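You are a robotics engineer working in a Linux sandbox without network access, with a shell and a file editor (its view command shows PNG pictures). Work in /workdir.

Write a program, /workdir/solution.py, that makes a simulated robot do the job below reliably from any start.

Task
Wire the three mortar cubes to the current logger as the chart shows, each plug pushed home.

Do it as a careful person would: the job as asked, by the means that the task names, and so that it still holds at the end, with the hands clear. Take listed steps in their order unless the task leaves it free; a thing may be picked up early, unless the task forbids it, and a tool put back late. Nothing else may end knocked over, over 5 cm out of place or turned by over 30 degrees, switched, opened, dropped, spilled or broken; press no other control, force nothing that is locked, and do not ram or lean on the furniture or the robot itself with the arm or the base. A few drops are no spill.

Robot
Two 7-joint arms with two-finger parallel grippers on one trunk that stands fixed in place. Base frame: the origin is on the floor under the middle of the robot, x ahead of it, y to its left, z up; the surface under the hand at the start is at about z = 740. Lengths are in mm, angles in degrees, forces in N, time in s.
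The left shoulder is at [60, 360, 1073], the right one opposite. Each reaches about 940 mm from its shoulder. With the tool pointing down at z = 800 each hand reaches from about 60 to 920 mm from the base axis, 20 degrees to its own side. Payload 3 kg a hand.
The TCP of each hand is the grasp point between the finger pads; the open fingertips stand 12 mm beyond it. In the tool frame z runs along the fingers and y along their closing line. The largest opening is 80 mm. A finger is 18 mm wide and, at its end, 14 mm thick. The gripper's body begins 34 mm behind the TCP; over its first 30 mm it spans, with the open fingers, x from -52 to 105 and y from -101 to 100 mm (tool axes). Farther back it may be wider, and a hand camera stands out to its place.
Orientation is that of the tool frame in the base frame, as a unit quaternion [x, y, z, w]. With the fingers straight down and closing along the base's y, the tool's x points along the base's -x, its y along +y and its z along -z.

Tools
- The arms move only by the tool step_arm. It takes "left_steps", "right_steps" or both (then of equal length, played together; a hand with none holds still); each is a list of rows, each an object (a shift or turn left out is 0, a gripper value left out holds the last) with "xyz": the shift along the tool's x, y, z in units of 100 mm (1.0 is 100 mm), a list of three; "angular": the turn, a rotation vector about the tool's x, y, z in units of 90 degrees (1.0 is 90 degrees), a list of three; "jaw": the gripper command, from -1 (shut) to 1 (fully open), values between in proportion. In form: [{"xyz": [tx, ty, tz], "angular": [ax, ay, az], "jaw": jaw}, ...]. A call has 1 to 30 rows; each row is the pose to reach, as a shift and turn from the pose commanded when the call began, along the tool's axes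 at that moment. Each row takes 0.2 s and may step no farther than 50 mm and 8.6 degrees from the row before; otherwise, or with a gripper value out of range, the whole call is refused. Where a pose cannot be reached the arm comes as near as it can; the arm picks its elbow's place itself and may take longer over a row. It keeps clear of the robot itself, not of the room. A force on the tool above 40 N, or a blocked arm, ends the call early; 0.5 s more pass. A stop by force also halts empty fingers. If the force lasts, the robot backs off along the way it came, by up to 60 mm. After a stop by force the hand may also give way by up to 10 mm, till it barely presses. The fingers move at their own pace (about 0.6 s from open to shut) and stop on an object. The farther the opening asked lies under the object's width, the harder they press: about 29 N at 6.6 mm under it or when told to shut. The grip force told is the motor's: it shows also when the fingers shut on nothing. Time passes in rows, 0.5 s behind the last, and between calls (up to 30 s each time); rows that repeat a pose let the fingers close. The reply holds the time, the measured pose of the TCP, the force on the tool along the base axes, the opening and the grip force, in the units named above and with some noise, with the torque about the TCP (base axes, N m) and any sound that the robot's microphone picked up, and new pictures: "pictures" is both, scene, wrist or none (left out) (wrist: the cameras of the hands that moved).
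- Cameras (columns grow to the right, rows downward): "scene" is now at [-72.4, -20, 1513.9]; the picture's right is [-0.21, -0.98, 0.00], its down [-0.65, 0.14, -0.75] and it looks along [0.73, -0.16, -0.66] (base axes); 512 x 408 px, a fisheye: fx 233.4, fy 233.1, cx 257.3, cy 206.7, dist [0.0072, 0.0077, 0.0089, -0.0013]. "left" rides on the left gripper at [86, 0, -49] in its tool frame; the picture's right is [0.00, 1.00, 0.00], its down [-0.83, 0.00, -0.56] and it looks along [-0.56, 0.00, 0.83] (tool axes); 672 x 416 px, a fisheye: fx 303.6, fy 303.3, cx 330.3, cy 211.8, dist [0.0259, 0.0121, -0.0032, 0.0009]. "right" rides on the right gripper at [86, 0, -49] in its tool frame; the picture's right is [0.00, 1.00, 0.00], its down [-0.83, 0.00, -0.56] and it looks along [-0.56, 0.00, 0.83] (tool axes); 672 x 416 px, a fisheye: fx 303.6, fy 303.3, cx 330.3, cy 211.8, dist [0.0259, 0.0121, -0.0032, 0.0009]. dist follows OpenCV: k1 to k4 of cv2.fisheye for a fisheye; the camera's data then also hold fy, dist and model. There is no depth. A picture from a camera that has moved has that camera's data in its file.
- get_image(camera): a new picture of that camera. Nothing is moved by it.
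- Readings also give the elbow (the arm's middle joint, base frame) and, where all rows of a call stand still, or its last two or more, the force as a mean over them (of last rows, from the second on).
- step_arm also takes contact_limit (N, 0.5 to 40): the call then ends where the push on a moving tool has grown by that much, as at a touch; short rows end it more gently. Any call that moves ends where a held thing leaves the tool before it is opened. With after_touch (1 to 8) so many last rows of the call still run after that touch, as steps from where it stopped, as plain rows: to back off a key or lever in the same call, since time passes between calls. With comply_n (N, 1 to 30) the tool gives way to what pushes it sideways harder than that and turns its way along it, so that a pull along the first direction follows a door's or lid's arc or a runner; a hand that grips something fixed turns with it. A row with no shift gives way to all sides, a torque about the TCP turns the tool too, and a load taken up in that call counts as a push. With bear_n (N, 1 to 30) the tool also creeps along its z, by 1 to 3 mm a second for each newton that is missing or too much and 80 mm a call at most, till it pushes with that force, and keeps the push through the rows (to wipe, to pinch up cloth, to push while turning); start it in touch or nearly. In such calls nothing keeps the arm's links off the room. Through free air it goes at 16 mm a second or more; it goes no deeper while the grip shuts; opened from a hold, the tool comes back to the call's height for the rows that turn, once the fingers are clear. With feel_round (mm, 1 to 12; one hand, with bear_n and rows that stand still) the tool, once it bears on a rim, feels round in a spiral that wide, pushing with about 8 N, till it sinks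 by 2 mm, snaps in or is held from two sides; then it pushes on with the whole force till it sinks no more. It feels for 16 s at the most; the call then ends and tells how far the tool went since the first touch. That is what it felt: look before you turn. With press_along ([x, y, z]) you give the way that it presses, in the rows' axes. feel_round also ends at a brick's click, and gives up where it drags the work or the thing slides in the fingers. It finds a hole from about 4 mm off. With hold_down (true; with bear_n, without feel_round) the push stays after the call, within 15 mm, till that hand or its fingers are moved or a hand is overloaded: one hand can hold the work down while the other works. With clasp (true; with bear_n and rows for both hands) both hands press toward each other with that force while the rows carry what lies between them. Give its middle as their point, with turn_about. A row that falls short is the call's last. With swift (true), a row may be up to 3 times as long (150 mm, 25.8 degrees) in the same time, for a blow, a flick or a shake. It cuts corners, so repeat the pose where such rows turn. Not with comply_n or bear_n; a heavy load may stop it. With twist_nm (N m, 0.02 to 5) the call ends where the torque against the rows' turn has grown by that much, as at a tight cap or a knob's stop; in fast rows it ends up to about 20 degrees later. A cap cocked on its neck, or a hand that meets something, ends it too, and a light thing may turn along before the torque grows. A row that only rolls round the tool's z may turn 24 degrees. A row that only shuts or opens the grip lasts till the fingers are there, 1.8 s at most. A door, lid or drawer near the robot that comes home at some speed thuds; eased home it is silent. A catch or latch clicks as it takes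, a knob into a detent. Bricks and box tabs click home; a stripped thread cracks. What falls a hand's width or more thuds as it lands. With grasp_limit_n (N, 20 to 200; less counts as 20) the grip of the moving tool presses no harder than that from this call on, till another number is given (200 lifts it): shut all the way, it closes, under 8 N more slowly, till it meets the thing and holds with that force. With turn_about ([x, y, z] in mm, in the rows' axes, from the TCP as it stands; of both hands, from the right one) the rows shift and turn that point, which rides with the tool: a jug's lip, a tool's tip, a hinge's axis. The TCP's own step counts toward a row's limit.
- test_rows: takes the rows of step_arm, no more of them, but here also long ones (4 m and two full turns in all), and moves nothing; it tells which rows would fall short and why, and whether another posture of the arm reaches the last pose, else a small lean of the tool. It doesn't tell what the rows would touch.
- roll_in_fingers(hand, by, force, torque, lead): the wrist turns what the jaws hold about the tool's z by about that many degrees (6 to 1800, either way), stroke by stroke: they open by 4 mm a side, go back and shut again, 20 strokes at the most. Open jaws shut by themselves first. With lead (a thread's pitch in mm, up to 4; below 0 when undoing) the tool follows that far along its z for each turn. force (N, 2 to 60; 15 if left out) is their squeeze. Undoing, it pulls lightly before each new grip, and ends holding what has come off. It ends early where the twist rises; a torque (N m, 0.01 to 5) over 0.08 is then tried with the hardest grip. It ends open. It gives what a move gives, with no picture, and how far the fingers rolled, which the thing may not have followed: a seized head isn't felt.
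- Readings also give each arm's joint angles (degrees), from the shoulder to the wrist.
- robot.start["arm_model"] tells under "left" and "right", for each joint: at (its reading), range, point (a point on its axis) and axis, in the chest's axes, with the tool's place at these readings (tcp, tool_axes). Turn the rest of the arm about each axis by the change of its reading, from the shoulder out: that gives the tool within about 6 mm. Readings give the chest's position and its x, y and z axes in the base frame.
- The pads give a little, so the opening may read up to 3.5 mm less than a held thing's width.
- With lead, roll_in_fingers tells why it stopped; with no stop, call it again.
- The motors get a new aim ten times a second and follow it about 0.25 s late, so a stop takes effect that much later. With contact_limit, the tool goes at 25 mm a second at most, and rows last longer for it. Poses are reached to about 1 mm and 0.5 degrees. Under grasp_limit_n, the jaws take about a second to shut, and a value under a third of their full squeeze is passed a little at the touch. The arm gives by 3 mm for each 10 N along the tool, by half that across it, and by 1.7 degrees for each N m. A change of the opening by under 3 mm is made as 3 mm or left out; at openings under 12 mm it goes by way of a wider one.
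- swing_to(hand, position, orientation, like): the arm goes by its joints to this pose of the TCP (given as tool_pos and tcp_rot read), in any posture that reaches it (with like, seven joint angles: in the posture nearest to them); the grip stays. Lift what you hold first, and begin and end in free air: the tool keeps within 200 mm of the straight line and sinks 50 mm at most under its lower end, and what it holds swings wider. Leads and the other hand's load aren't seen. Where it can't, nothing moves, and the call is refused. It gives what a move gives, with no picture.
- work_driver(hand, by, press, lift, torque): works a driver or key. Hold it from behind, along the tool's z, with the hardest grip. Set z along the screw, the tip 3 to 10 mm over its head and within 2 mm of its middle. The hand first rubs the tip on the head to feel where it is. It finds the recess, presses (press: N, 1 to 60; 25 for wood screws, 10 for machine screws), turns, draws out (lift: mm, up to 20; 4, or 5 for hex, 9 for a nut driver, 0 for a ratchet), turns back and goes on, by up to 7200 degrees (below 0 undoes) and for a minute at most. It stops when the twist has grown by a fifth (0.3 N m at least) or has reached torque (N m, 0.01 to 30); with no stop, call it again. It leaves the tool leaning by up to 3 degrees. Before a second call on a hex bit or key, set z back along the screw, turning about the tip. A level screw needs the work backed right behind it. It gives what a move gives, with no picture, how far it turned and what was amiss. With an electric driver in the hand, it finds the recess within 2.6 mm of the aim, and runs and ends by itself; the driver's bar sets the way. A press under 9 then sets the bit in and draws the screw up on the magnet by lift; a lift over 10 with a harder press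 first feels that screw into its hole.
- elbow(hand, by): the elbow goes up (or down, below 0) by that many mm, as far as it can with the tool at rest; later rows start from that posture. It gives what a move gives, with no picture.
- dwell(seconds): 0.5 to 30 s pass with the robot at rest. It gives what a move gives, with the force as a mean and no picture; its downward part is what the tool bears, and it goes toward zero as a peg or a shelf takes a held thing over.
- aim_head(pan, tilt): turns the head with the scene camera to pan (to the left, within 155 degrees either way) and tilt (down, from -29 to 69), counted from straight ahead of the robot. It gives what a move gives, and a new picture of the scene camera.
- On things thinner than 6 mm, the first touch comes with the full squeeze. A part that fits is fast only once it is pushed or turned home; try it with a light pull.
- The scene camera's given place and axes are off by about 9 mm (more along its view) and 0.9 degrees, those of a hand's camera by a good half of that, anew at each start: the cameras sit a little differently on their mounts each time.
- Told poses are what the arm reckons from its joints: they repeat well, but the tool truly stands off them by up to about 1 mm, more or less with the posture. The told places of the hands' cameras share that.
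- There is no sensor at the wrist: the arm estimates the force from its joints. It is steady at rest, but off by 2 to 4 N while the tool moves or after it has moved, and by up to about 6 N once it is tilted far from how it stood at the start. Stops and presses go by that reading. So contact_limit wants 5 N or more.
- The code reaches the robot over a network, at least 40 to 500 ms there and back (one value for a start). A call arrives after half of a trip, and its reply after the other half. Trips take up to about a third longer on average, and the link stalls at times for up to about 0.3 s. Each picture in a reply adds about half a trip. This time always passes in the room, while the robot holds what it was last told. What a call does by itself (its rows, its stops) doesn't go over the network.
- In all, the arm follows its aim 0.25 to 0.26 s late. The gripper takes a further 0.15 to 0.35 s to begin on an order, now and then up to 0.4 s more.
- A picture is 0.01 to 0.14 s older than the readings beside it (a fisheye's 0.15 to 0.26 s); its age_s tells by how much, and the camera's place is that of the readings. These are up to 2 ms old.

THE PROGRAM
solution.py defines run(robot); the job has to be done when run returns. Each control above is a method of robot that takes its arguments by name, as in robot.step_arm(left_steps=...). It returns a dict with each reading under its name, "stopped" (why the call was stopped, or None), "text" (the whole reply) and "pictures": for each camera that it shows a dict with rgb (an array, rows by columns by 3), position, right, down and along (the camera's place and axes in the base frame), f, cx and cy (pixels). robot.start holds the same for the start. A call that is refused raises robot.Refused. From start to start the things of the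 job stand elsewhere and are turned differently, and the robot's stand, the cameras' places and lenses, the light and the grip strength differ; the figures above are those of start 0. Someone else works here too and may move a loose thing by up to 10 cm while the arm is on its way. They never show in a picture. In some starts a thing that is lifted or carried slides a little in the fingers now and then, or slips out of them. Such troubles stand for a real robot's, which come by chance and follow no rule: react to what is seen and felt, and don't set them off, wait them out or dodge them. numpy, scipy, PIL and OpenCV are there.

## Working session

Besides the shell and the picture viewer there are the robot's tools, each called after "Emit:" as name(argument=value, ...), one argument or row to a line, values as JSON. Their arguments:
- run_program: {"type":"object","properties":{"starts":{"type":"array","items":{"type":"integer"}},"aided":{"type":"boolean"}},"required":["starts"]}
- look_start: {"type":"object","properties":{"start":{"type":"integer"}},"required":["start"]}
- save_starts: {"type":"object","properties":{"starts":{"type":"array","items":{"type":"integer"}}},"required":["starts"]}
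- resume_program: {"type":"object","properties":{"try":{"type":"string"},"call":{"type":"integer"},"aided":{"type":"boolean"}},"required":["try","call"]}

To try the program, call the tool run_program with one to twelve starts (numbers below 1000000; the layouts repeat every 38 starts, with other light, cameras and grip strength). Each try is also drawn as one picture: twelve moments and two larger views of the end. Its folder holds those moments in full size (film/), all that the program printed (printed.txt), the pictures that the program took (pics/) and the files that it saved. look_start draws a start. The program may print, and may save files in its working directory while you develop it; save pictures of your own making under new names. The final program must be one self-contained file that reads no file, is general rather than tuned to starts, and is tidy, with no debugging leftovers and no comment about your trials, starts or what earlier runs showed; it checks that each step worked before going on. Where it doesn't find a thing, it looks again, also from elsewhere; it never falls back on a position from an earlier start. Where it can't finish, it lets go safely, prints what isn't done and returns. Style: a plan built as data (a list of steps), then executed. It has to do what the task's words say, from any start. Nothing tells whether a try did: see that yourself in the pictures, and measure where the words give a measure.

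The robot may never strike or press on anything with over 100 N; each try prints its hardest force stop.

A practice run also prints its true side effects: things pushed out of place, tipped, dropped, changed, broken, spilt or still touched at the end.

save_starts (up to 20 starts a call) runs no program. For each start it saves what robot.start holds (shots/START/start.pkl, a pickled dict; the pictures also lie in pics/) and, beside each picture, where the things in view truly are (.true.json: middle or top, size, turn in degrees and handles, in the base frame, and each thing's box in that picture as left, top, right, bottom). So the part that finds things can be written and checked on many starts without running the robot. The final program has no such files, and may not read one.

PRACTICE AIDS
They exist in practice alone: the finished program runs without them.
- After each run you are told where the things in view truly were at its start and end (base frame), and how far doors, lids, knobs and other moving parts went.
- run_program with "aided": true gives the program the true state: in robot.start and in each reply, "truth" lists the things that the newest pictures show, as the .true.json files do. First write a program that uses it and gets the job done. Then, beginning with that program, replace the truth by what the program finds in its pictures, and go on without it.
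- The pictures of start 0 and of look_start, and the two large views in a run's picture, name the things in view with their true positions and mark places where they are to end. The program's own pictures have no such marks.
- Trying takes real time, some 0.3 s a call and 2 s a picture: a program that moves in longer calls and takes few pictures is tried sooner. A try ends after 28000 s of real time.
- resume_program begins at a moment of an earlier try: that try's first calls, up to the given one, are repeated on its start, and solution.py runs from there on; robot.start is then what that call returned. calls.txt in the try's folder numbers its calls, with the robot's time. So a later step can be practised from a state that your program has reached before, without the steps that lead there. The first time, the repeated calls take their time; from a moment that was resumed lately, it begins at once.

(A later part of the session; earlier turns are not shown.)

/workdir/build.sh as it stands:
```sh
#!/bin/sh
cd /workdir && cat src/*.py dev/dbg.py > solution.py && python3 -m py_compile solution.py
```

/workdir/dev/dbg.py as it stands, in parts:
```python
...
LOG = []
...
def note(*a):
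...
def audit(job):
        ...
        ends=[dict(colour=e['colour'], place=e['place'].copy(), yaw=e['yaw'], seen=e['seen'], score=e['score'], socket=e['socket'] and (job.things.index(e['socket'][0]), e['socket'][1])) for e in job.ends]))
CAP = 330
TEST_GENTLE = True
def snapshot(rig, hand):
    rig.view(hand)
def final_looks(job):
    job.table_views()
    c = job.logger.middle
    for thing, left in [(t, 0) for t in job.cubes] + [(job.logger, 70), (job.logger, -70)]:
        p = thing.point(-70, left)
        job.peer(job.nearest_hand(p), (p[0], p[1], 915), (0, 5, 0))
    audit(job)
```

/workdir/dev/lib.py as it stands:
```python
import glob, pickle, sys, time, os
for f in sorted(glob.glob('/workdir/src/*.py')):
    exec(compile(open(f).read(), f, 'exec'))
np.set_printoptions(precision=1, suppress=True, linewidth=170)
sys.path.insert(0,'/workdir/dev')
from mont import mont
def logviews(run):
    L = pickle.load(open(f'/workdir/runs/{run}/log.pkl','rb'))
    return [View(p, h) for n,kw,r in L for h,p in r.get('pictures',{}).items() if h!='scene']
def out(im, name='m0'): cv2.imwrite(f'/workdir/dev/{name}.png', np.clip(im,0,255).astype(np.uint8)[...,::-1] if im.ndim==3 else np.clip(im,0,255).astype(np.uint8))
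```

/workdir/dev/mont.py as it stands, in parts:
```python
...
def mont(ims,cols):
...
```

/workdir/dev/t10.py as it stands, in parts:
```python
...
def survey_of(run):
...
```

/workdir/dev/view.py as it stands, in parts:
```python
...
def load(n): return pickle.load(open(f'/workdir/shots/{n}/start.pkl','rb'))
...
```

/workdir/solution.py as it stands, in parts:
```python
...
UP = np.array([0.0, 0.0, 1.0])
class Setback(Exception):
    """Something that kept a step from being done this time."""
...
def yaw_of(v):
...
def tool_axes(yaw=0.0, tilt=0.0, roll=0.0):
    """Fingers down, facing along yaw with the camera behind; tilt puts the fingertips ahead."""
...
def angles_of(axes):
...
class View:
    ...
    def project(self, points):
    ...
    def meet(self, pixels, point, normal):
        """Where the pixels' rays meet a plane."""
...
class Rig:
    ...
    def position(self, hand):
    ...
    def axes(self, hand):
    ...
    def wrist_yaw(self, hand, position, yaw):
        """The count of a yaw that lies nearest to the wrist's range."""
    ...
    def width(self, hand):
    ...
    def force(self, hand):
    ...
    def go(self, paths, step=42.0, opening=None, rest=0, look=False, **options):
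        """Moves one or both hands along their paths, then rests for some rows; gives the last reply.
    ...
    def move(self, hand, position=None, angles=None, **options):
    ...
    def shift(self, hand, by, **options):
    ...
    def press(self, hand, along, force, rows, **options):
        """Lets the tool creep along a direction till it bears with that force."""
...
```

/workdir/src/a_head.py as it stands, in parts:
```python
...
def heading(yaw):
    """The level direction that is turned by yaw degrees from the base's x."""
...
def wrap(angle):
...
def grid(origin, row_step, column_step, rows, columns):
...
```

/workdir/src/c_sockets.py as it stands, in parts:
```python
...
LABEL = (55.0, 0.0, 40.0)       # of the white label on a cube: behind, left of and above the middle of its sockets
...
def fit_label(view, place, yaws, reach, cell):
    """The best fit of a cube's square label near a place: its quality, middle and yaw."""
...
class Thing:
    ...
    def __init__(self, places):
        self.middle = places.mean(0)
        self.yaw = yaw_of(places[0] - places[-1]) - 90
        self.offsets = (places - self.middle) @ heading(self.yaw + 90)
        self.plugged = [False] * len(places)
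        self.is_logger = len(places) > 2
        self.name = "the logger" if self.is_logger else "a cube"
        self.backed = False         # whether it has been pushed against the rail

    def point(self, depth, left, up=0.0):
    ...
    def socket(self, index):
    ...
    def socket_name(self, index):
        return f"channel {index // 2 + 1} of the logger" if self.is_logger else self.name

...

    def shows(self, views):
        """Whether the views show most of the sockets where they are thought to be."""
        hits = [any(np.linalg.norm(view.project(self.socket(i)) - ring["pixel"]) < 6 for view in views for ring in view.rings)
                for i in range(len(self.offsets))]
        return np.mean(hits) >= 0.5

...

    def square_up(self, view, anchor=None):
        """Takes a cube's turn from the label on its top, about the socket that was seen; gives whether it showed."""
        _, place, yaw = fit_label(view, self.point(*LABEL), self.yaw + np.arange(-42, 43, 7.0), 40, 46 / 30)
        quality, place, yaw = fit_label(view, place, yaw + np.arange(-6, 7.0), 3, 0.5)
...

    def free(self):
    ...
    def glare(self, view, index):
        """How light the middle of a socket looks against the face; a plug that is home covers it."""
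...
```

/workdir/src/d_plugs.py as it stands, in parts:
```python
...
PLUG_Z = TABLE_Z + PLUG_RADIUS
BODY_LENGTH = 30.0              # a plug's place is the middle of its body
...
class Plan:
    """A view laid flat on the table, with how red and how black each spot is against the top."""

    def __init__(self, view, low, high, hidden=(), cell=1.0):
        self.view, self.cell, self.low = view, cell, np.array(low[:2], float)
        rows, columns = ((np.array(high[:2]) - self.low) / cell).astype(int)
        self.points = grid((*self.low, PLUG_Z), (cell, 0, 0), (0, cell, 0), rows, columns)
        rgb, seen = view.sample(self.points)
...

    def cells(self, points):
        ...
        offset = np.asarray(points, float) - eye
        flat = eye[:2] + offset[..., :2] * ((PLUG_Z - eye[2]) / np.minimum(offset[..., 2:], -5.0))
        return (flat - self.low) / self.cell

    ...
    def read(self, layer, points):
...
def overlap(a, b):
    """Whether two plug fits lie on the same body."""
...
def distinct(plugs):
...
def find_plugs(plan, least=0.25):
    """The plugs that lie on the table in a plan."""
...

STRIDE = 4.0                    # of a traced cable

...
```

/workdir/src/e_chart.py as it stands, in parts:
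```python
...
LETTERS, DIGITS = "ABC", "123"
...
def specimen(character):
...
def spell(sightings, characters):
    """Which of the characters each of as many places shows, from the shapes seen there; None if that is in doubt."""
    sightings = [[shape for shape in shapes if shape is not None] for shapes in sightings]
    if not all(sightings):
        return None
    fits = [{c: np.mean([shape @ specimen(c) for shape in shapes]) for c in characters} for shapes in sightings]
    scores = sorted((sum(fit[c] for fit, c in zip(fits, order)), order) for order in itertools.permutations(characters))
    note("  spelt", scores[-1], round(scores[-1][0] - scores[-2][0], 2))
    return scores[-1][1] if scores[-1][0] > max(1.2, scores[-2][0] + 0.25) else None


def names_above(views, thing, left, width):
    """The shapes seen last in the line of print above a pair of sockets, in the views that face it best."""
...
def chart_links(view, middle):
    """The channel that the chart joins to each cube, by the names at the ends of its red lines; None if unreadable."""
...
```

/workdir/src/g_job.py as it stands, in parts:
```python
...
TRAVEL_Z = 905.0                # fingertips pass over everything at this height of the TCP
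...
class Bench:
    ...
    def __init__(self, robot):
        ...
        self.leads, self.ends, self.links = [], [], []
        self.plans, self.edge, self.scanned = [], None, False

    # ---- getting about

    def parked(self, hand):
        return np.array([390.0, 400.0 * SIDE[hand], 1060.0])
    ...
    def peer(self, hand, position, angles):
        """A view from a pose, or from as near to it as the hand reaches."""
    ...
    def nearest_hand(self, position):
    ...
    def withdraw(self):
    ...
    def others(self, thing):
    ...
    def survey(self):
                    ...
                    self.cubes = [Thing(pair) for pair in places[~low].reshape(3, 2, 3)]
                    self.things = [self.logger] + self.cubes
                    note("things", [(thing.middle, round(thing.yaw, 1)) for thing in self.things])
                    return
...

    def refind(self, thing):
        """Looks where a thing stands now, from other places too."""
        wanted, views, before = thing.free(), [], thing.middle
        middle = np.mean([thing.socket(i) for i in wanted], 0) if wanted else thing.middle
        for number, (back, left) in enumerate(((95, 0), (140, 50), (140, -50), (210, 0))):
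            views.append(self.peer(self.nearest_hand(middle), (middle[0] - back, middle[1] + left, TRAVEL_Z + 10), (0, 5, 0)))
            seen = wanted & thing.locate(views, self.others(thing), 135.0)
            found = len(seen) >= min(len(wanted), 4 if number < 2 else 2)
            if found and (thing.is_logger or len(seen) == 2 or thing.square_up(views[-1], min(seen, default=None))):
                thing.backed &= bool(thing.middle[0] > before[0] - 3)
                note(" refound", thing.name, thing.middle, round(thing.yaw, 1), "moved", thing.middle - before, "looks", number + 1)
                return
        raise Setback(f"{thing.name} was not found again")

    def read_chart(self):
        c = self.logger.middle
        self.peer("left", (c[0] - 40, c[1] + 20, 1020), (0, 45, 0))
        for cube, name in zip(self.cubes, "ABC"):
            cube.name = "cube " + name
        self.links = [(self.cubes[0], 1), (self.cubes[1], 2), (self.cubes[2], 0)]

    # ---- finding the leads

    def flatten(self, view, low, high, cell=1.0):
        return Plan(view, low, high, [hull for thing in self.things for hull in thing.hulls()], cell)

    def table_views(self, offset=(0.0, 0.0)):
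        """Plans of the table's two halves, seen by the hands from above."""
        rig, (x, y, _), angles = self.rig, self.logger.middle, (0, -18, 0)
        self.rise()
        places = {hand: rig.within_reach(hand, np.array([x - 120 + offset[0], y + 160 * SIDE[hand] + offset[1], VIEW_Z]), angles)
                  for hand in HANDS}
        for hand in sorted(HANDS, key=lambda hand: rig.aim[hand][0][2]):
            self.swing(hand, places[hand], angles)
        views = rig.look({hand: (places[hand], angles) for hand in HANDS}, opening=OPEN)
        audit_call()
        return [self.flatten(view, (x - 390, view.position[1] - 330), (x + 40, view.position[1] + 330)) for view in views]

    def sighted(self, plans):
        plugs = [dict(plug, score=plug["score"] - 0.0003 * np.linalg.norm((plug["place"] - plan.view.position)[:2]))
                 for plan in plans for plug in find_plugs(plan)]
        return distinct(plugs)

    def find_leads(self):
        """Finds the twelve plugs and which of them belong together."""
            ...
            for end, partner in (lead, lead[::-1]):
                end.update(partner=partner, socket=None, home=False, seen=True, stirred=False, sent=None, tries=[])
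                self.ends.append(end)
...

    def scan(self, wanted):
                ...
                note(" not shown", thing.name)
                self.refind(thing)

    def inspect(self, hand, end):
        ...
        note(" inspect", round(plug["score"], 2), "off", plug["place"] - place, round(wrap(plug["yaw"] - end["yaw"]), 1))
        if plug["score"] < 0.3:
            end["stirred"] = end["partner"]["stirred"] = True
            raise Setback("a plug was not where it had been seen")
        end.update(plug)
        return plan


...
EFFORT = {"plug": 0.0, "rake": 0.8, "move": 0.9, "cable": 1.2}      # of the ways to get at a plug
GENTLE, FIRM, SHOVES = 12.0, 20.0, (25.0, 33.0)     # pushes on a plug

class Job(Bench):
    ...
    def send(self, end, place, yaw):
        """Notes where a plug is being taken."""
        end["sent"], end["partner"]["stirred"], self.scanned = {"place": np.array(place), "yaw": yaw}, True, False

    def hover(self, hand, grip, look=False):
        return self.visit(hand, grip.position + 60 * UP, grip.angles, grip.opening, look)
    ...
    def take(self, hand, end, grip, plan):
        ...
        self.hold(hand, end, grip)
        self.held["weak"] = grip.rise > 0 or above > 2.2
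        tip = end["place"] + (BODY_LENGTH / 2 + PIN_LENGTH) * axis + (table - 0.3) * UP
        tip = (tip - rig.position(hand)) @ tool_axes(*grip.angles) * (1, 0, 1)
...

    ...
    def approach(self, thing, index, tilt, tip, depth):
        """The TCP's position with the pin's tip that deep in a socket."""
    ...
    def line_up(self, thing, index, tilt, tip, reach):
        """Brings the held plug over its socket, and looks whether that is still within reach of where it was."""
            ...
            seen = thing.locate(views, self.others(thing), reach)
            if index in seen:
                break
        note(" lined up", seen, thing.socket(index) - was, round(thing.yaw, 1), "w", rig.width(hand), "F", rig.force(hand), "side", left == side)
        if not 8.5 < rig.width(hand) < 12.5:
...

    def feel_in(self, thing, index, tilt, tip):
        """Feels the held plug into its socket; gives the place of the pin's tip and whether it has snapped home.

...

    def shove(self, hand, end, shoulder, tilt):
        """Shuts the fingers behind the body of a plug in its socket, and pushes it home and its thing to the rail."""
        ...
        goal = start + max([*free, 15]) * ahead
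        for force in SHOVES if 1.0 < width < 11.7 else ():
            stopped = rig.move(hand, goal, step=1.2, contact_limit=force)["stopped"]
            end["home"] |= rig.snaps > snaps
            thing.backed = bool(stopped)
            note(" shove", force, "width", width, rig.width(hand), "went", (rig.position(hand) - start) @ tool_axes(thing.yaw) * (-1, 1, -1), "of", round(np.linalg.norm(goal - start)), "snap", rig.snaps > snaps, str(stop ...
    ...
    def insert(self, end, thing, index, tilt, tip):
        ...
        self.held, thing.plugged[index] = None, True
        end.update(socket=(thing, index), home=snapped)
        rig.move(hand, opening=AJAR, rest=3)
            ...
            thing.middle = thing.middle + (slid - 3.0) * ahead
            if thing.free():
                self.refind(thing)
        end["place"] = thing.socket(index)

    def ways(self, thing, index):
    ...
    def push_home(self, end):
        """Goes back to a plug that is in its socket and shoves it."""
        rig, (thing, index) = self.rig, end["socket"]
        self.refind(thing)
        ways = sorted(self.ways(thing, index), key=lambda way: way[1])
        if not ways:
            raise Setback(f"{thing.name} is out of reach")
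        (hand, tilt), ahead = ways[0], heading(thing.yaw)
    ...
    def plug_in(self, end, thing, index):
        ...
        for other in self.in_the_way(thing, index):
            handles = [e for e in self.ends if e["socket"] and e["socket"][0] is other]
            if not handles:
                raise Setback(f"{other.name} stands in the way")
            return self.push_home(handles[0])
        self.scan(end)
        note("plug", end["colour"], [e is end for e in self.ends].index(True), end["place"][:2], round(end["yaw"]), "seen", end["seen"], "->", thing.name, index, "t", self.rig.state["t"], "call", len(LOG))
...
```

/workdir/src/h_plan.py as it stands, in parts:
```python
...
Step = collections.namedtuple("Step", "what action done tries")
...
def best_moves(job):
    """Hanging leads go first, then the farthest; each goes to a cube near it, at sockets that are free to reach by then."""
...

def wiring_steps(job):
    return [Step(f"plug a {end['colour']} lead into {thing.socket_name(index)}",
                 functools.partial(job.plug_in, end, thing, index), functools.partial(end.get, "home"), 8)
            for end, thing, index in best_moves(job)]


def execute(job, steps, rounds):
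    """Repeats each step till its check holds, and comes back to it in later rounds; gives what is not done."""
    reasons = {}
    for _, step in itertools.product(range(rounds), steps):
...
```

View /workdir/dev/m0.png

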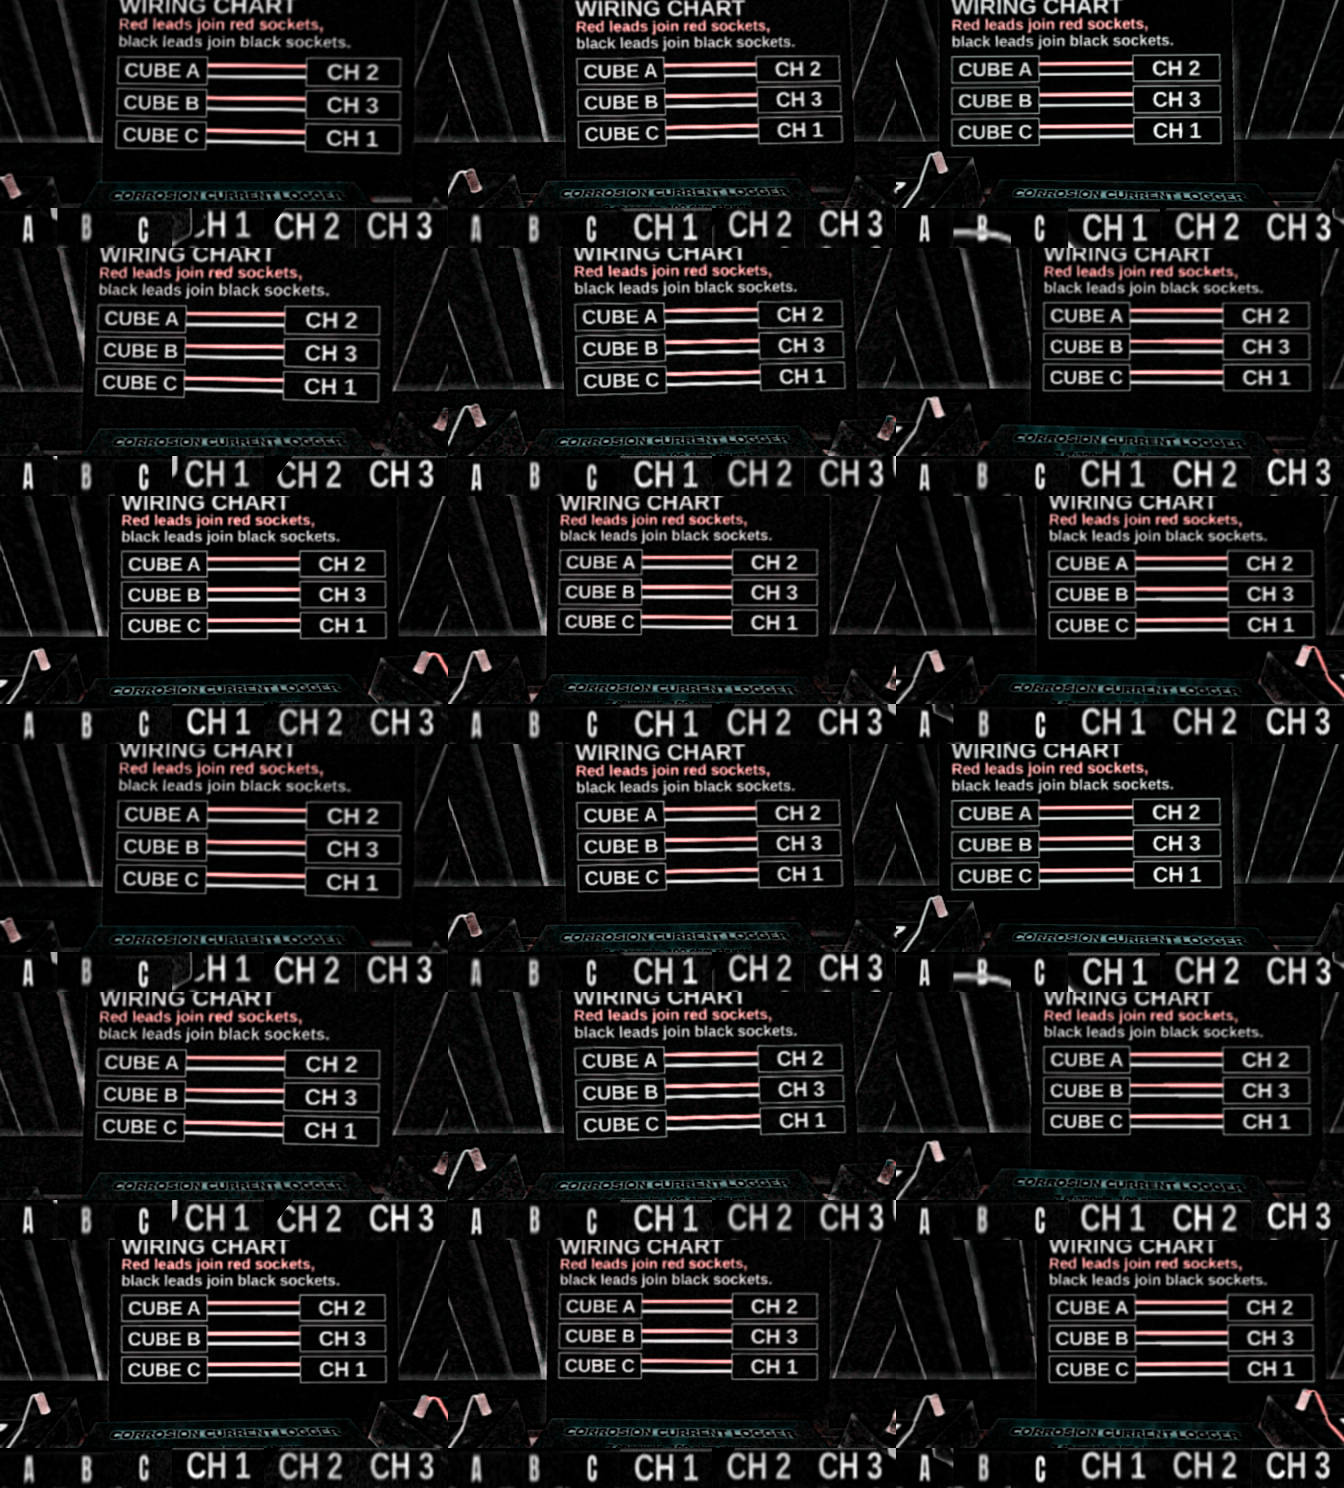

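```bash
cd /workdir/dev; python3 sv.py 013_start4 4 1.6 236,0,436,200 81 107 115 124
```

```text
(no output)
```

View /workdir/dev/m0.png

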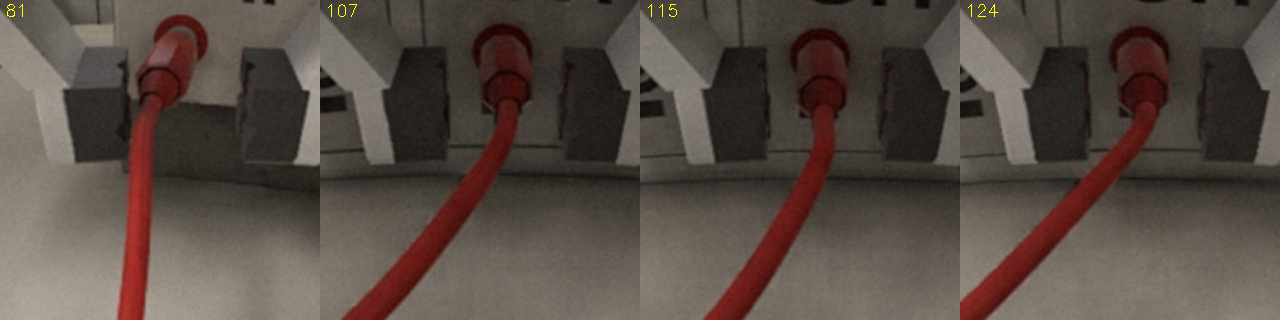

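```bash
cd /workdir; python3 - <<'E'
p='src/d_plugs.py'; s=open(p).read()
s=s.replace('''    """A view laid flat on the table, with how red and how black each spot is against the top."""

    def __init__(self, view, low, high, hidden=(), cell=1.0):
        self.view, self.cell, self.low = view, cell, np.array(low[:2], float)''','''    """A view laid flat at the height of the plugs, with how red and how black each spot is against the table."""

    def __init__(self, view, low, high, hidden=(), cell=1.0, z=PLUG_Z):
        self.view, self.cell, self.low, self.z = view, cell, np.array(low[:2], float), z''')
s=s.replace("grid((*self.low, PLUG_Z), (cell","grid((*self.low, z), (cell").replace("((PLUG_Z - eye[2])","((self.z - eye[2])")
open(p,'w').write(s)
E
cd dev; cat > t23.py <<'E'
from t10 import *
ims=[]
for run in ['010_start0','010_start1','010_start5']:
    L,V,T=survey_of(run); mount,A=pickle.load(open(f'/workdir/runs/{run}/audit.pkl','rb'))
    ks=[i+1 for i,(n,kw,r) in enumerate(L) if len(r.get('pictures',{}))==1][-5:]
    print(run,ks,[list(t) for t in A[-1]['things']][0])
    for k in ks:
        v=V(k); ims.append(np.ascontiguousarray(v.rgb[::-1,::-1][60:330,170:500])); print(v.position,end=' ')
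out(mont(ims,5))
E
python3 t23.py
```

```text
010_start0 [592, 596, 597, 603, 608] ['middle', 'yaw', 'offsets', 'plugged', 'is_logger', 'name', 'pushes_due']
[601.7 -57.8 863.7] [439.2   5.3 965.8] [422.4 104.7 839.2] [520.5 260.8 931.1] [596.7 290.7 881.2] 010_start1 [263, 267, 268, 273, 278] ['middle', 'yaw', 'offsets', 'plugged', 'is_logger', 'name', 'pushes_due']
[ 594.9 -148.6  867.2] [461.5 -17.1 966.8] [485.6  77.5 841.2] [521.8 135.8 933.1] [598.1 166.8 884.9] 010_start5 [287, 291, 292, 297, 302] ['middle', 'yaw', 'offsets', 'plugged', 'is_logger', 'name', 'pushes_due']
[591.7  41.  865.2] [ 428.3 -118.7  972.1] [ 435.9 -219.8  844.3] [ 517.4 -284.7  935.4] [ 604.5 -316.6  898.3] 
```

View /workdir/dev/m0.png

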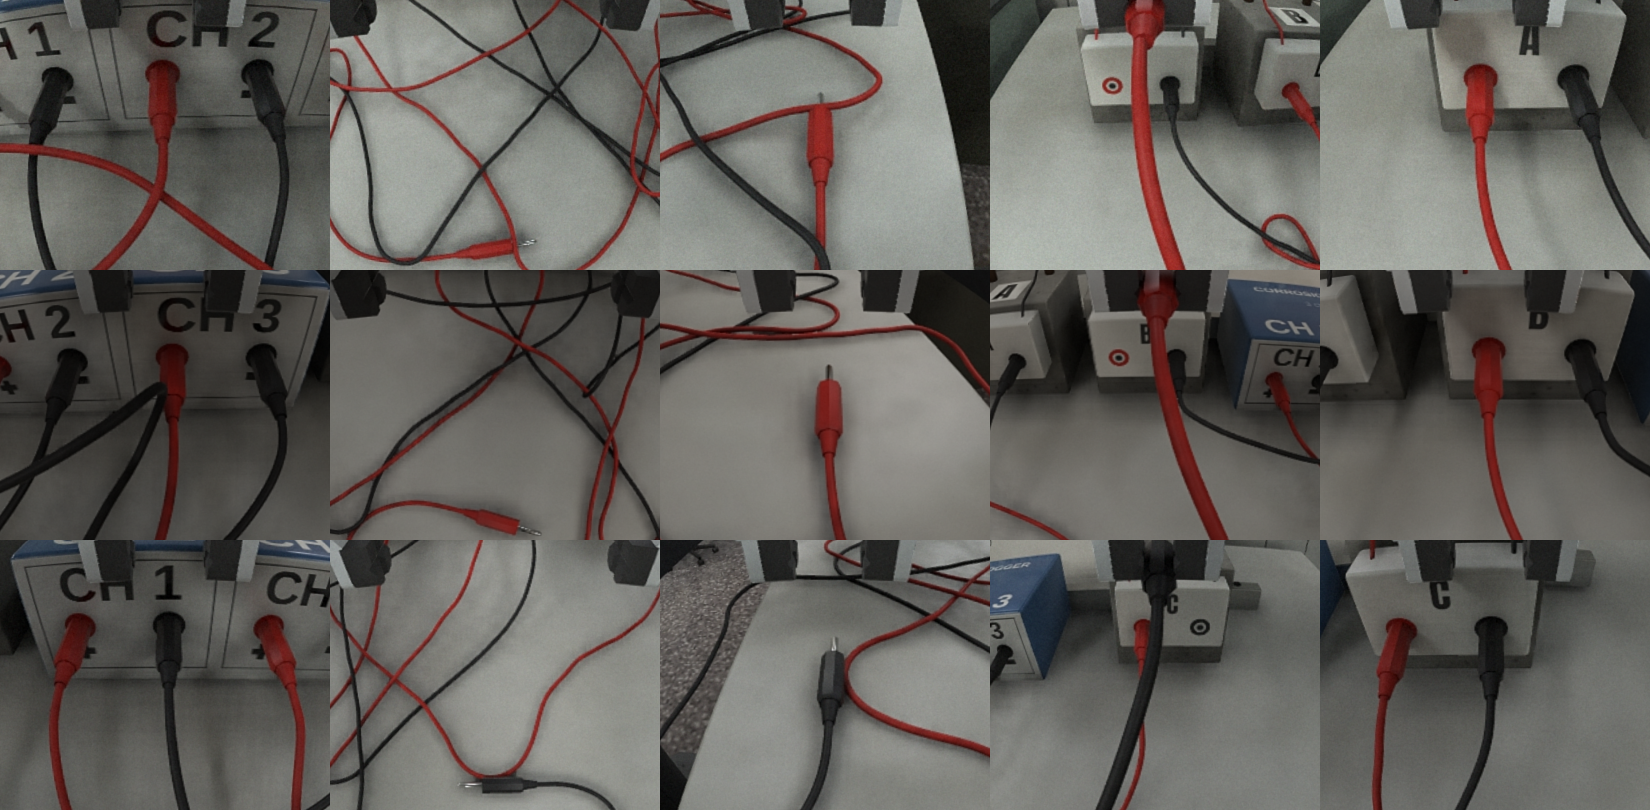

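```bash
cd /workdir/dev; cat > t23.py <<'E'
from t10 import *
for run in ['010_start0','010_start1','010_start5']:
    L,V,T=survey_of(run); mount,A=pickle.load(open(f'/workdir/runs/{run}/audit.pkl','rb'))
    ks=[i+1 for i,(n,kw,r) in enumerate(L) if len(r.get('pictures',{}))==1][-5:]
    for t,a in zip(T,A[-1]['things']): t.__dict__.update(a)
    for k in (ks[0],ks[-1]):
        v=V(k); t=T[0] if k==ks[0] else min(T[1:],key=lambda t:np.linalg.norm(t.middle-v.position))
        plan=Plan(v,t.middle[:2]-(120,200),t.middle[:2]+(40,200),cell=0.7,z=t.middle[2])
        P=find_plugs(plan,0.1)
        print(run,k,t.offsets)
        for p in sorted(P,key=lambda p:-p['place'][1]):
            s=p['place']+15*heading(p['yaw'])-t.middle
            print('   ',p['colour'],round(p['score'],2),np.array([s@heading(t.yaw),s@heading(t.yaw+90)]),round(wrap(p['yaw']-t.yaw)))
E
python3 t23.py
```

```text
010_start0 592 [ 115.6   71.7   21.9  -22.   -71.7 -115.5]
    black 0.59 [ 30.4 190.2] 59
    red 0.69 [  4.4 117.4] 2
    black 0.84 [ 2.9 69.5] -4
    red 0.93 [ 1.5 23.4] 3
    black 0.7 [  1.8 -24.2] -4
    red 0.92 [  2.8 -71.5] 1
    black 0.86 [   2.9 -115.4] 0
    black 0.29 [ -24.5 -113.8] 126
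    black 0.38 [  25.5 -190.3] -60
010_start0 608 [ 22. -22.]
    red 0.78 [ 5.9 23.7] 2
    black 0.23 [-27.2  16.5] 89
    black 0.75 [  3.9 -20.2] 4
    black 0.47 [  6.9 -49. ] -5
    red 0.92 [  -3.3 -117.1] 7
    black 0.61 [   1.8 -191.4] -66
010_start1 263 [ 115.2   71.6   21.9  -21.8  -71.6 -115.2]
    red 0.67 [  4.5 118.1] 5
    black 0.91 [ 3.3 70. ] -1
    red 0.91 [ 5.1 23.1] 2
    black 0.83 [  4.7 -23.3] -3
    red 0.79 [  6.4 -71.9] 0
    black 0.86 [   5.1 -113.4] 2
010_start1 278 [ 21.9 -21.9]
    red 0.78 [  4.3 152. ] 3
    black 0.85 [  2.5 104.1] -4
    black 0.36 [-26.4 111. ] 91
    black 0.47 [10.4 65.1] 16
    red 0.83 [ 4.6 22.2] 0
    black 0.79 [  4.1 -20. ] 3
    black 0.37 [-32.2 -20.8] 132
    black 0.49 [ 14.1 -55.1] -32
    black 0.51 [-34.9 -38.1] 135
    black 0.51 [ 12.7 -69.7] -24
    red 0.83 [-19.  -81.5] -1
    black 0.73 [ -19.5 -116.5] 1
    red 0.31 [ -43.1 -152.9] 158
010_start5 287 [ 115.7   71.8   21.9  -22.   -71.8 -115.7]
    red 0.82 [  4.6 115.6] 0
    black 0.74 [ 6.1 73.5] 5
    red 0.8 [ 3.9 22.6] 2
    black 0.86 [  3.3 -20.6] 3
    red 0.92 [  3.8 -73.7] -1
    black 0.87 [   2.6 -115.5] 3
010_start5 302 [ 21.9 -21.9]
    red 0.75 [-17.1 158.2] 5
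    black 0.74 [-16.5 120. ] 3
    red 0.84 [ 4.5 24.2] 2
    black 0.22 [-20.2 -26.8] -89
    black 0.74 [  4.7 -22.3] -2
```

```bash
cd /workdir; cp -r src old/src_013; python3 - <<'E'
def sub(p, pairs):
    s=open(p).read()
    for a,b in pairs:
        if isinstance(a,tuple):
            i=s.index(a[0]); j=s.index(a[1],i) if a[1] else len(s); s=s[:i]+b+s[j:]
        else:
            assert s.count(a)==1,(p,a,s.count(a)); s=s.replace(a,b)
    open(p,'w').write(s)
open('dev/ed.py','w').write('''def sub(p, pairs):
    p='/workdir/src/'+p; s=open(p).read()
    for a,b in pairs:
        if isinstance(a,tuple):
            i=s.index(a[0]); j=s.index(a[1],i) if a[1] else len(s); s=s[:i]+b+s[j:]
        else:
            assert s.count(a)==1,(p,a,s.count(a)); s=s.replace(a,b)
    open(p,'w').write(s)
''')
sub('src/e_chart.py',[(('    if not all(sightings):','    scores = sorted'),'''    if sum(not shapes for shapes in sightings) > 1:
        return None
    fits = [{c: sum(shape @ specimen(c) for shape in shapes) / max(len(shapes), 1) for c in characters} for shapes in sightings]
'''),('max(1.2, scores[-2][0] + 0.25)','max(1.0, scores[-2][0] + 0.25)')])
sub('src/c_sockets.py',[
(('    def shows(self','    def square_up'),'''    def ring_shows(self, views, index):
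        return any(np.linalg.norm(view.project(self.socket(index)) - ring["pixel"]) < 6 for view in views for ring in view.rings)

    def shows(self, views):
        """Whether the views show most of the free sockets, or a cube's label, where they are thought to be."""
        return 2 * sum(self.ring_shows(views, i) for i in self.free()) >= len(self.free()) or not self.is_logger and any(
            fit_label(view, self.point(*LABEL), [self.yaw], 4, 1.0)[0] > 0.64 for view in views)

    def locate(self, views, others, reach, plugs=()):
        """Finds the thing again by its free sockets and by the plugs in it, within reach of where it was.

        Gives the sockets that were seen."""
        taken = [other.socket(i) for other in others for i in range(len(other.offsets))]
        spots = [(plug["socket"], (plug["colour"] == "red", True), 1e-6) for plug in plugs]
        for view in views:
            for ring in view.rings:
                spot = view.meet(ring["pixel"], self.middle, UP)
                ratio = np.linalg.norm(spot - view.position) / np.linalg.norm(ring["place"] - view.position)
                if abs(ratio - 1) < 0.14 and all(np.linalg.norm(view.project(p) - ring["pixel"]) > 6 for p in taken):
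                    spots.append((spot, (ring["red"], False), np.linalg.norm(spot - view.position) ** -2))
        kinds = [(i % 2 == 0, used) for i, used in enumerate(self.plugged)]
        best, least = [], 0.0
        for (anchor, kind, _), i, turn in itertools.product(spots, range(len(kinds)), np.arange(-36, 37, 2.0)):
            across = heading(self.yaw + turn + 90)
            middle = anchor - self.offsets[i] * across
            moved = np.linalg.norm(middle - self.middle)
            if kind == kinds[i] and moved < reach:
                hits = [(j, spot, weight) for j in range(len(kinds)) for spot, other, weight in spots
                        if other == kinds[j] and np.linalg.norm(spot - middle - self.offsets[j] * across) < 5.0]
                cost = moved / 150 + abs(turn) / 90 - len({hit[0] for hit in hits})
                if cost < least:
                    best, least = hits, cost
        if best:
            numbers, places, weights = (np.array(column) for column in zip(*best))
            centre, offset = np.average(places, 0, weights), np.average(self.offsets[numbers], 0, weights)
            if len(set(numbers)) > 1:
                self.yaw = yaw_of((weights * (self.offsets[numbers] - offset)) @ (places - centre)) - 90
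            self.middle = centre - offset * heading(self.yaw + 90)
        return {hit[0] for hit in best}

'''),
('''        self.name = "the logger" if self.is_logger else "a cube"
''','''        self.name = "the logger" if self.is_logger else "a cube"
        self.channels = ()          # the names of the logger's pairs of sockets
'''),
('f"channel {index // 2 + 1} of the logger"','f"channel {self.channels[index // 2]} of the logger"')])
sub('src/d_plugs.py',[('''STRIDE = 4.0 ''','''def seated_plugs(view, thing):
    """The plugs at the height of a thing's sockets that point its way, each with the place of its socket."""
    plan = Plan(view, thing.middle[:2] - (150, 250), thing.middle[:2] + (60, 250), cell=0.7, z=thing.middle[2])
    return [dict(plug, socket=plug["place"] + (BODY_LENGTH / 2 - 3.5) * heading(plug["yaw"]))
            for plug in find_plugs(plan, 0.5) if abs(wrap(plug["yaw"] - thing.yaw)) < 35]


STRIDE = 4.0 ''')])
sub('src/g_job.py',[
('''        self.plans, self.edge, self.scanned = [], None, False
''','''        self.plans, self.edge, self.scanned = [], None, False
        self.fronts = []            # views of the things' faces
        self.ghosts = []            # what looked like a plug from afar, but not from near
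        self.checked = []           # the things whose plugs were seen to be in since a lead was last moved
'''),
('''                    self.things = [self.logger] + self.cubes
''','''                    self.things, self.fronts = [self.logger] + self.cubes, views
'''),
(('    def refind(self','    # ---- finding the leads'),'''    def refind(self, thing):
        """Looks where a thing stands now, from other places too; gives the views and the plugs seen in it."""
        wanted, views, plugs, before = thing.free(), [], [], thing.middle
        middle = np.mean([thing.socket(i) for i in wanted], 0) if wanted else thing.middle
        for number, (back, left) in enumerate(((95, 0), (140, 50), (140, -50), (210, 0))):
            views.append(self.peer(self.nearest_hand(middle), (middle[0] - back, middle[1] + left, TRAVEL_Z + 10), (0, 5, 0)))
            plugs += seated_plugs(views[-1], thing) if any(thing.plugged) else []
            seen = thing.locate(views, self.others(thing), 135.0, plugs if thing.is_logger else ())
            if (len(seen) >= (4 if number < 2 else 3) if thing.is_logger else
                    len(seen) == 2 or thing.square_up(views[-1], min(seen, default=None))):
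                thing.backed &= bool(thing.middle[0] > before[0] - 3)
                note(" refound", thing.name, thing.middle, round(thing.yaw, 1), "moved", thing.middle - before, "looks", number + 1, seen)
                return views, plugs
        raise Setback(f"{thing.name} was not found again")

    def read_chart(self):
        """Reads the chart, the cubes' letters and the channels' numbers, and so which cube goes to which sockets."""
        logger, chart = self.logger, None
        x, y, _ = logger.middle
        for hand, back, left in (("left", 40, 20), ("right", 40, -40), ("left", 110, 90), ("right", 110, -110)):
            chart = chart or chart_links(self.peer(hand, (x - back, y + left, 1020), (0, 45, 0)), np.array([x + 200, y, 880]))
            letters = spell([names_above(self.fronts, cube, 0.0, 50.0) for cube in self.cubes], LETTERS)
            digits = spell([names_above(self.fronts, logger, left, 80.0) for left in logger.offsets.reshape(3, 2).mean(1)], DIGITS)
            if chart and letters and digits:
                break
            if not (letters and digits):
                self.fronts = [self.peer(self.nearest_hand(thing.middle), thing.point(-back - 60, left / 2, 110), (0, 10, 0))
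                               for thing in self.things]
        else:
            raise Setback("the names could not be read" if chart else "the chart could not be read")
        logger.channels = digits
        for cube, letter in zip(self.cubes, letters):
            cube.name = "cube " + letter
            self.links.append((cube, digits.index(chart[letter])))
        note("links", [(cube.name, digits[pair]) for cube, pair in self.links])

    def ends_in(self, thing):
        return [end for end in self.ends if end["socket"] and end["socket"][0] is thing]

    def check_plugs(self, thing):
        """Looks whether the plugs in a thing are still there; one that has come out is loose again."""
        views, plugs = self.refind(thing)
        for end in self.ends_in(thing):
            index = end["socket"][1]
            near = [plug for plug in plugs
                    if plug["colour"] == end["colour"] and np.linalg.norm(plug["socket"] - thing.socket(index)) < 12]
            note("  check", thing.name, index, [(round(p["score"], 2), ((p["socket"] - thing.socket(index)) @ tool_axes(thing.yaw) * (-1, 1, 1))[:2]) for p in near], "ring", thing.ring_shows(views, index), "glare", round(thing.glare(views[0], index), 2), "call", len(LOG))
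            if not near and thing.ring_shows(views, index):
                thing.plugged[index], self.scanned = False, False
                end.update(socket=None, home=False, snapped=False, stirred=True, place=thing.point(-60, thing.offsets[index]))
        self.checked.append(thing)

'''),
('''        return distinct(plugs)

''','''        return distinct([plug for plug in plugs if plug["score"] > 0.75 or not any(overlap(plug, ghost) for ghost in self.ghosts)])

'''),
('home=False, seen=True,','home=False, snapped=False, seen=True,'),
('''        if plug["score"] < 0.3:
            end["stirred"] = end["partner"]["stirred"] = True
''','''        if plug["score"] < 0.3:
            self.ghosts.append({"place": place, "yaw": end["yaw"]})
            end["stirred"] = end["partner"]["stirred"] = True
'''),
('GENTLE, FIRM, SHOVES = 12.0, 20.0, (25.0, 33.0)     # pushes on a plug','''FEEL, SHOVES = 12.0, (25.0, 33.0)       # pushes on a plug
DROOP = 1.4                     # of a held plug's tip'''),
('''{"place": np.array(place), "yaw": yaw}, True, False
''','''{"place": np.array(place), "yaw": yaw}, True, False
        self.checked.clear()
'''),
('''        self.held["weak"] = grip.rise > 0 or above > 2.2
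''',''),
('(table - 0.3) * UP','(table - 0.3 - DROOP) * UP'),
('''            if index in seen:
                break
''','''            if index in seen and len(seen) >= min(len(thing.free()), 2):
                break
'''),
(('    def feel_in(','    def shove('),'''    def pin_is_in(self, hand, ahead, unloaded):
        """Whether the held plug resists a small move downward, as it does with its pin in a socket."""
        rig, start = self.rig, self.rig.aim[hand][0]
        rig.move(hand, start - 1.5 * ahead - 4.5 * UP, step=2.5, rest=2)
        down = rig.force(hand) - unloaded
        went = rig.position(hand) - start
        rig.move(hand, start - 6 * ahead, step=2.5, rest=2)
        back = rig.force(hand) - unloaded
        note("  wiggle down", down, went, "back", back, rig.position(hand) - start)
        rig.move(hand, start, step=3)
        return down[2] > 5.5 or back @ ahead > 6.5

    def feel_in(self, thing, index, tilt, tip):
        """Feels the held plug into its socket; gives the place of the pin's tip and whether it has snapped home.

        A thing may give way before a pin that has missed, so depth alone does not show that the pin is in."""
        rig, hand, reach = self.rig, self.held["hand"], 14.0
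        for radius in (4, 4, 7, 9):
            self.line_up(thing, index, tilt, tip, reach)
            ahead, snaps = heading(thing.yaw), rig.snaps
            before = self.approach(thing, index, tilt, tip, -26.0)
            angles = (rig.wrist_yaw(hand, before, thing.yaw), tilt, 0)
            rig.go({hand: [((*before[:2], TRAVEL_Z - 25), angles), (before, None)]}, step=20)
            rig.move(hand, self.approach(thing, index, tilt, tip, -11.0), step=8, rest=1)
            unloaded = rig.force(hand)
            if WIGGLES.append(1) or len(WIGGLES) % 3 == 1:
                note("  free"), self.pin_is_in(hand, ahead, unloaded)
            reply = rig.press(hand, ahead, FEEL, 10, feel_round=radius)
            pin = rig.position(hand) + rig.axes(hand) @ tip
            depth = (pin - thing.socket(index)) @ ahead
            note(" feel", radius, (pin - thing.socket(index)) @ tool_axes(thing.yaw) * (-1, 1, -1), angles_of(rig.axes(hand)) - angles, reply.get("heard"), reply.get(f"the {hand} tool went since the first touch"), rig.force(hand), rig.width(hand), str(reply["stopped"])[30:50], "call", len(LOG))
            if rig.snaps > snaps or depth > 5.0 and self.pin_is_in(hand, ahead, unloaded) or rig.snaps > snaps:
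                return pin, rig.snaps > snaps
            rig.shift(hand, -45.0 * ahead, step=6)
            if depth > 4.0:
                thing.middle, reach = thing.middle + depth * ahead * (0.5 if thing.is_logger else 1.0), 40.0
        raise Setback("a plug would not go into its socket")

'''),
('''            snapshot(rig, hand)
''',''),
('''SHOVES if 1.0 < width < 11.7 else ():''','''SHOVES if width < 11.7 else ():'''),
('''            end["home"] |= rig.snaps > snaps
''','''            end["snapped"] |= rig.snaps > snaps
            end["home"] |= rig.snaps > snaps or end["snapped"] and bool(stopped)
'''),
('end.update(socket=(thing, index), home=snapped)','end.update(socket=(thing, index), home=snapped, snapped=snapped)'),
('''            if thing.free():
                self.refind(thing)
        end["place"] = thing.socket(index)
''','''            self.refind(thing)
'''),
('''        end.update(socket=(thing, index), home=snapped, snapped=snapped)''','''        end.update(socket=(thing, index), place=thing.socket(index), home=snapped, snapped=snapped)'''),
('''        rig, (thing, index) = self.rig, end["socket"]
        self.refind(thing)
''','''        rig, (thing, index) = self.rig, end["socket"]
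        self.check_plugs(thing)
        if not end["socket"]:
            raise Setback("a plug has come out of its socket")
'''),
('''            handles = [e for e in self.ends if e["socket"] and e["socket"][0] is other]
            if not handles:
                raise Setback(f"{other.name} stands in the way")
            return self.push_home(handles[0])
''','''            if not self.ends_in(other):
                raise Setback(f"{other.name} stands in the way")
            return self.push_home(self.ends_in(other)[0])
'''),
])
sub('src/h_plan.py',[
(('def wiring_steps','def execute'),'''def wiring_steps(job):
    plugging = [Step(f"plug a {end['colour']} lead into {thing.socket_name(index)}",
                     functools.partial(job.plug_in, end, thing, index), functools.partial(end.get, "home"), 8)
                for end, thing, index in best_moves(job)]
    return plugging + [Step(f"check the plugs in {thing.name}", functools.partial(job.check_plugs, thing),
                            functools.partial(job.checked.__contains__, thing), 2) for thing in job.things]


'''),
('''        final_looks(job)
        job.withdraw()
        print("not done: " + "; ".join(failures) if failures else "all six leads are plugged home")
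    finally:''','''        final_looks(job)
        job.withdraw()
        print("not done: " + "; ".join(failures) if failures else "all six leads are plugged home")
    except Exception as error:
        import traceback
        note(traceback.format_exc())
        print("ERROR", repr(error)[:100])
    finally:''')])
s=open('dev/dbg.py').read()
s=s.replace('CAP = 330','CAP = 1750').replace('TEST_GENTLE = True','WIGGLES = []')
i=s.index('def snapshot')
s=s[:i]+'''def final_looks(job):
    job.table_views()
    audit(job)
    note("end t", job.rig.state["t"])
'''
open('dev/dbg.py','w').write(s)
E
./build.sh; python3 -m pyflakes solution.py 2>/dev/null | head
```

```text
(no output)
```

```bash
cd /workdir; sed -i 's/^CAP = .*/CAP = 230/' dev/dbg.py; ./build.sh
```

```text
(no output)
```

Emit:
run_program(
  starts=[11,19,12],
)

```text
start 11: the program ran to its end; ended at 230 s after 112 calls; force stops 0; side effects: none; picture: runs/014_start11/film.png
truly, at the start (base frame, mm): red lead middle [472.0, 317.0, 742.0]; red plug middle [423.0, 131.0, 746.0], turned -9.0 degrees; red plug middle [462.0, 124.0, 746.0], turned -9.0 degrees; black lead middle [558.0, 223.0, 742.0]; black plug middle [487.0, 43.0, 746.0], turned -15.0 degrees; black plug middle [525.0, 32.0, 746.0], turned -15.0 degrees; red lead middle [624.0, 278.0, 743.0]; red plug middle [582.0, 111.0, 746.0], turned -33.0 degrees; red plug middle [615.0, 89.0, 746.0], turned -32.0 degrees; black lead middle [483.0, -215.0, 742.0]; black plug middle [416.0, -32.0, 746.0], turned 16.0 degrees; black plug middle [456.0, -25.0, 746.0], turned 14.0 degrees; red lead middle [543.0, -254.0, 743.0]; red plug middle [499.0, -67.0, 746.0], turned 8.0 degrees; red plug middle [539.0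, -59.0, 746.0], turned 7.0 degrees; black lead middle [621.0, -281.0, 742.0]
truly, at the end (base frame, mm): red lead middle [472.0, 317.0, 742.0]; red plug middle [423.0, 131.0, 746.0], turned -9.0 degrees; red plug middle [462.0, 124.0, 746.0], turned -9.0 degrees; black lead middle [558.0, 223.0, 742.0]; black plug middle [487.0, 43.0, 746.0], turned -15.0 degrees; black plug middle [525.0, 32.0, 746.0], turned -16.0 degrees; red lead middle [624.0, 278.0, 743.0]; red plug middle [582.0, 111.0, 746.0], turned -33.0 degrees; red plug middle [615.0, 89.0, 746.0], turned -32.0 degrees; black lead middle [483.0, -215.0, 742.0]; black plug middle [416.0, -32.0, 746.0], turned 14.0 degrees; black plug middle [456.0, -25.0, 746.0], turned 14.0 degrees; red lead middle [543.0, -254.0, 743.0]; red plug middle [499.0, -67.0, 746.0], turned 9.0 degrees; red plug middle [539.0, -59.0, 746.0], turned 6.0 degrees; black lead middle [535.0, -65.0, 751.0]
ERROR RuntimeError('time cap')

start 19: the program ran to its end; ended at 230 s after 95 calls; force stops 2, the hardest at 42 N; side effects: lg plug1a is still touched; picture: runs/014_start19/film.png
truly, at the start (base frame, mm): red lead middle [364.0, 234.0, 701.0]; red plug middle [445.0, 79.0, 746.0], turned 30.0 degrees; red plug middle [477.0, 100.0, 746.0], turned 16.0 degrees; black lead middle [548.0, 217.0, 742.0]; black plug middle [498.0, 31.0, 746.0], turned -9.0 degrees; black plug middle [537.0, 24.0, 746.0], turned -9.0 degrees; red lead middle [664.0, 165.0, 768.0]; red plug middle [591.0, 13.0, 746.0], turned -32.0 degrees; red plug middle [625.0, -8.0, 746.0], turned -46.0 degrees; black lead middle [559.0, -355.0, 743.0]; black plug middle [447.0, -198.0, 746.0], turned -57.0 degrees; black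 plug middle [482.0, -176.0, 746.0], turned 112.0 degrees; red lead middle [492.0, -375.0, 743.0]; red plug middle [525.0, -186.0, 746.0], turned -111.0 degrees; red plug middle [566.0, -197.0, 746.0], turned -19.0 degrees; black lead middle [637.0, -310.0, 743.0]
truly, at the end (base frame, mm): red lead middle [527.0, 192.0, 756.0]; red plug middle [673.0, -3.0, 779.0], turned -161.0 degrees; red plug middle [702.0, 349.0, 800.0], turned -114.0 degrees; black lead middle [548.0, 217.0, 742.0]; black plug middle [498.0, 31.0, 746.0], turned -9.0 degrees; black plug middle [537.0, 24.0, 746.0], turned -9.0 degrees; red lead middle [664.0, 166.0, 766.0]; red plug middle [591.0, 13.0, 746.0], turned -32.0 degrees; red plug middle [624.0, -8.0, 746.0], turned 148.0 degrees; black lead middle [559.0, -355.0, 743.0]; black plug middle [447.0, -198.0, 746.0], turned -57.0 degrees; black plug middle [482.0, -176.0, 746.0], turned 112.0 degrees; red lead middle [492.0, -375.0, 743.0]; red plug middle [525.0, -186.0, 746.0], turned -111.0 degrees; red plug middle [566.0, -197.0, 746.0], turned -19.0 degrees; black lead middle [637.0, -310.0, 743.0]
ERROR RuntimeError('time cap')

start 12: the program ran to its end; ended at 231 s after 100 calls; force stops 0; side effects: none; picture: runs/014_start12/film.png
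truly, at the start (base frame, mm): red lead middle [521.0, 273.0, 742.0]; red plug middle [468.0, 87.0, 746.0], turned -10.0 degrees; red plug middle [508.0, 80.0, 746.0], turned -10.0 degrees; black lead middle [638.0, 364.0, 743.0]; black plug middle [669.0, 179.0, 746.0], turned 7.0 degrees; black plug middle [570.0, 190.0, 746.0], turned -33.0 degrees; red lead middle [693.0, 276.0, 742.0]; red plug middle [614.0, 105.0, 746.0], turned -23.0 degrees; red plug middle [649.0, 85.0, 746.0], turned -14.0 degrees; black lead middle [406.0, -246.0, 682.0]; black plug middle [491.0, -115.0, 746.0], turned 149.0 degrees; black plug middle [523.0, -138.0, 746.0], turned 136.0 degrees; red lead middle [599.0, -182.0, 742.0]; red plug middle [546.0, 4.0, 746.0], turned 10.0 degrees; red plug middle [585.0, 11.0, 746.0], turned 10.0 degrees; black lead middle [694.0, -199.0, 742.0]
truly, at the end (base frame, mm): red lead middle [521.0, 273.0, 742.0]; red plug middle [468.0, 87.0, 746.0], turned -10.0 degrees; red plug middle [508.0, 80.0, 746.0], turned -10.0 degrees; black lead middle [638.0, 364.0, 743.0]; black plug middle [669.0, 179.0, 746.0], turned 7.0 degrees; black plug middle [570.0, 190.0, 746.0], turned -33.0 degrees; red lead middle [693.0, 276.0, 742.0]; red plug middle [614.0, 105.0, 746.0], turned -23.0 degrees; red plug middle [649.0, 85.0, 746.0], turned -14.0 degrees; black lead middle [600.0, -70.0, 761.0]; black plug middle [744.0, 96.0, 780.0], turned -109.0 degrees; black plug middle [755.0, -237.0, 800.0], turned 90.0 degrees; red lead middle [597.0, -182.0, 742.0]; red plug middle [546.0, 4.0, 746.0], turned 10.0 degrees; red plug middle [578.0, 10.0, 746.0], turned 6.0 degrees; black lead middle [679.0, -199.0, 742.0]
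ERROR RuntimeError('time cap')
```

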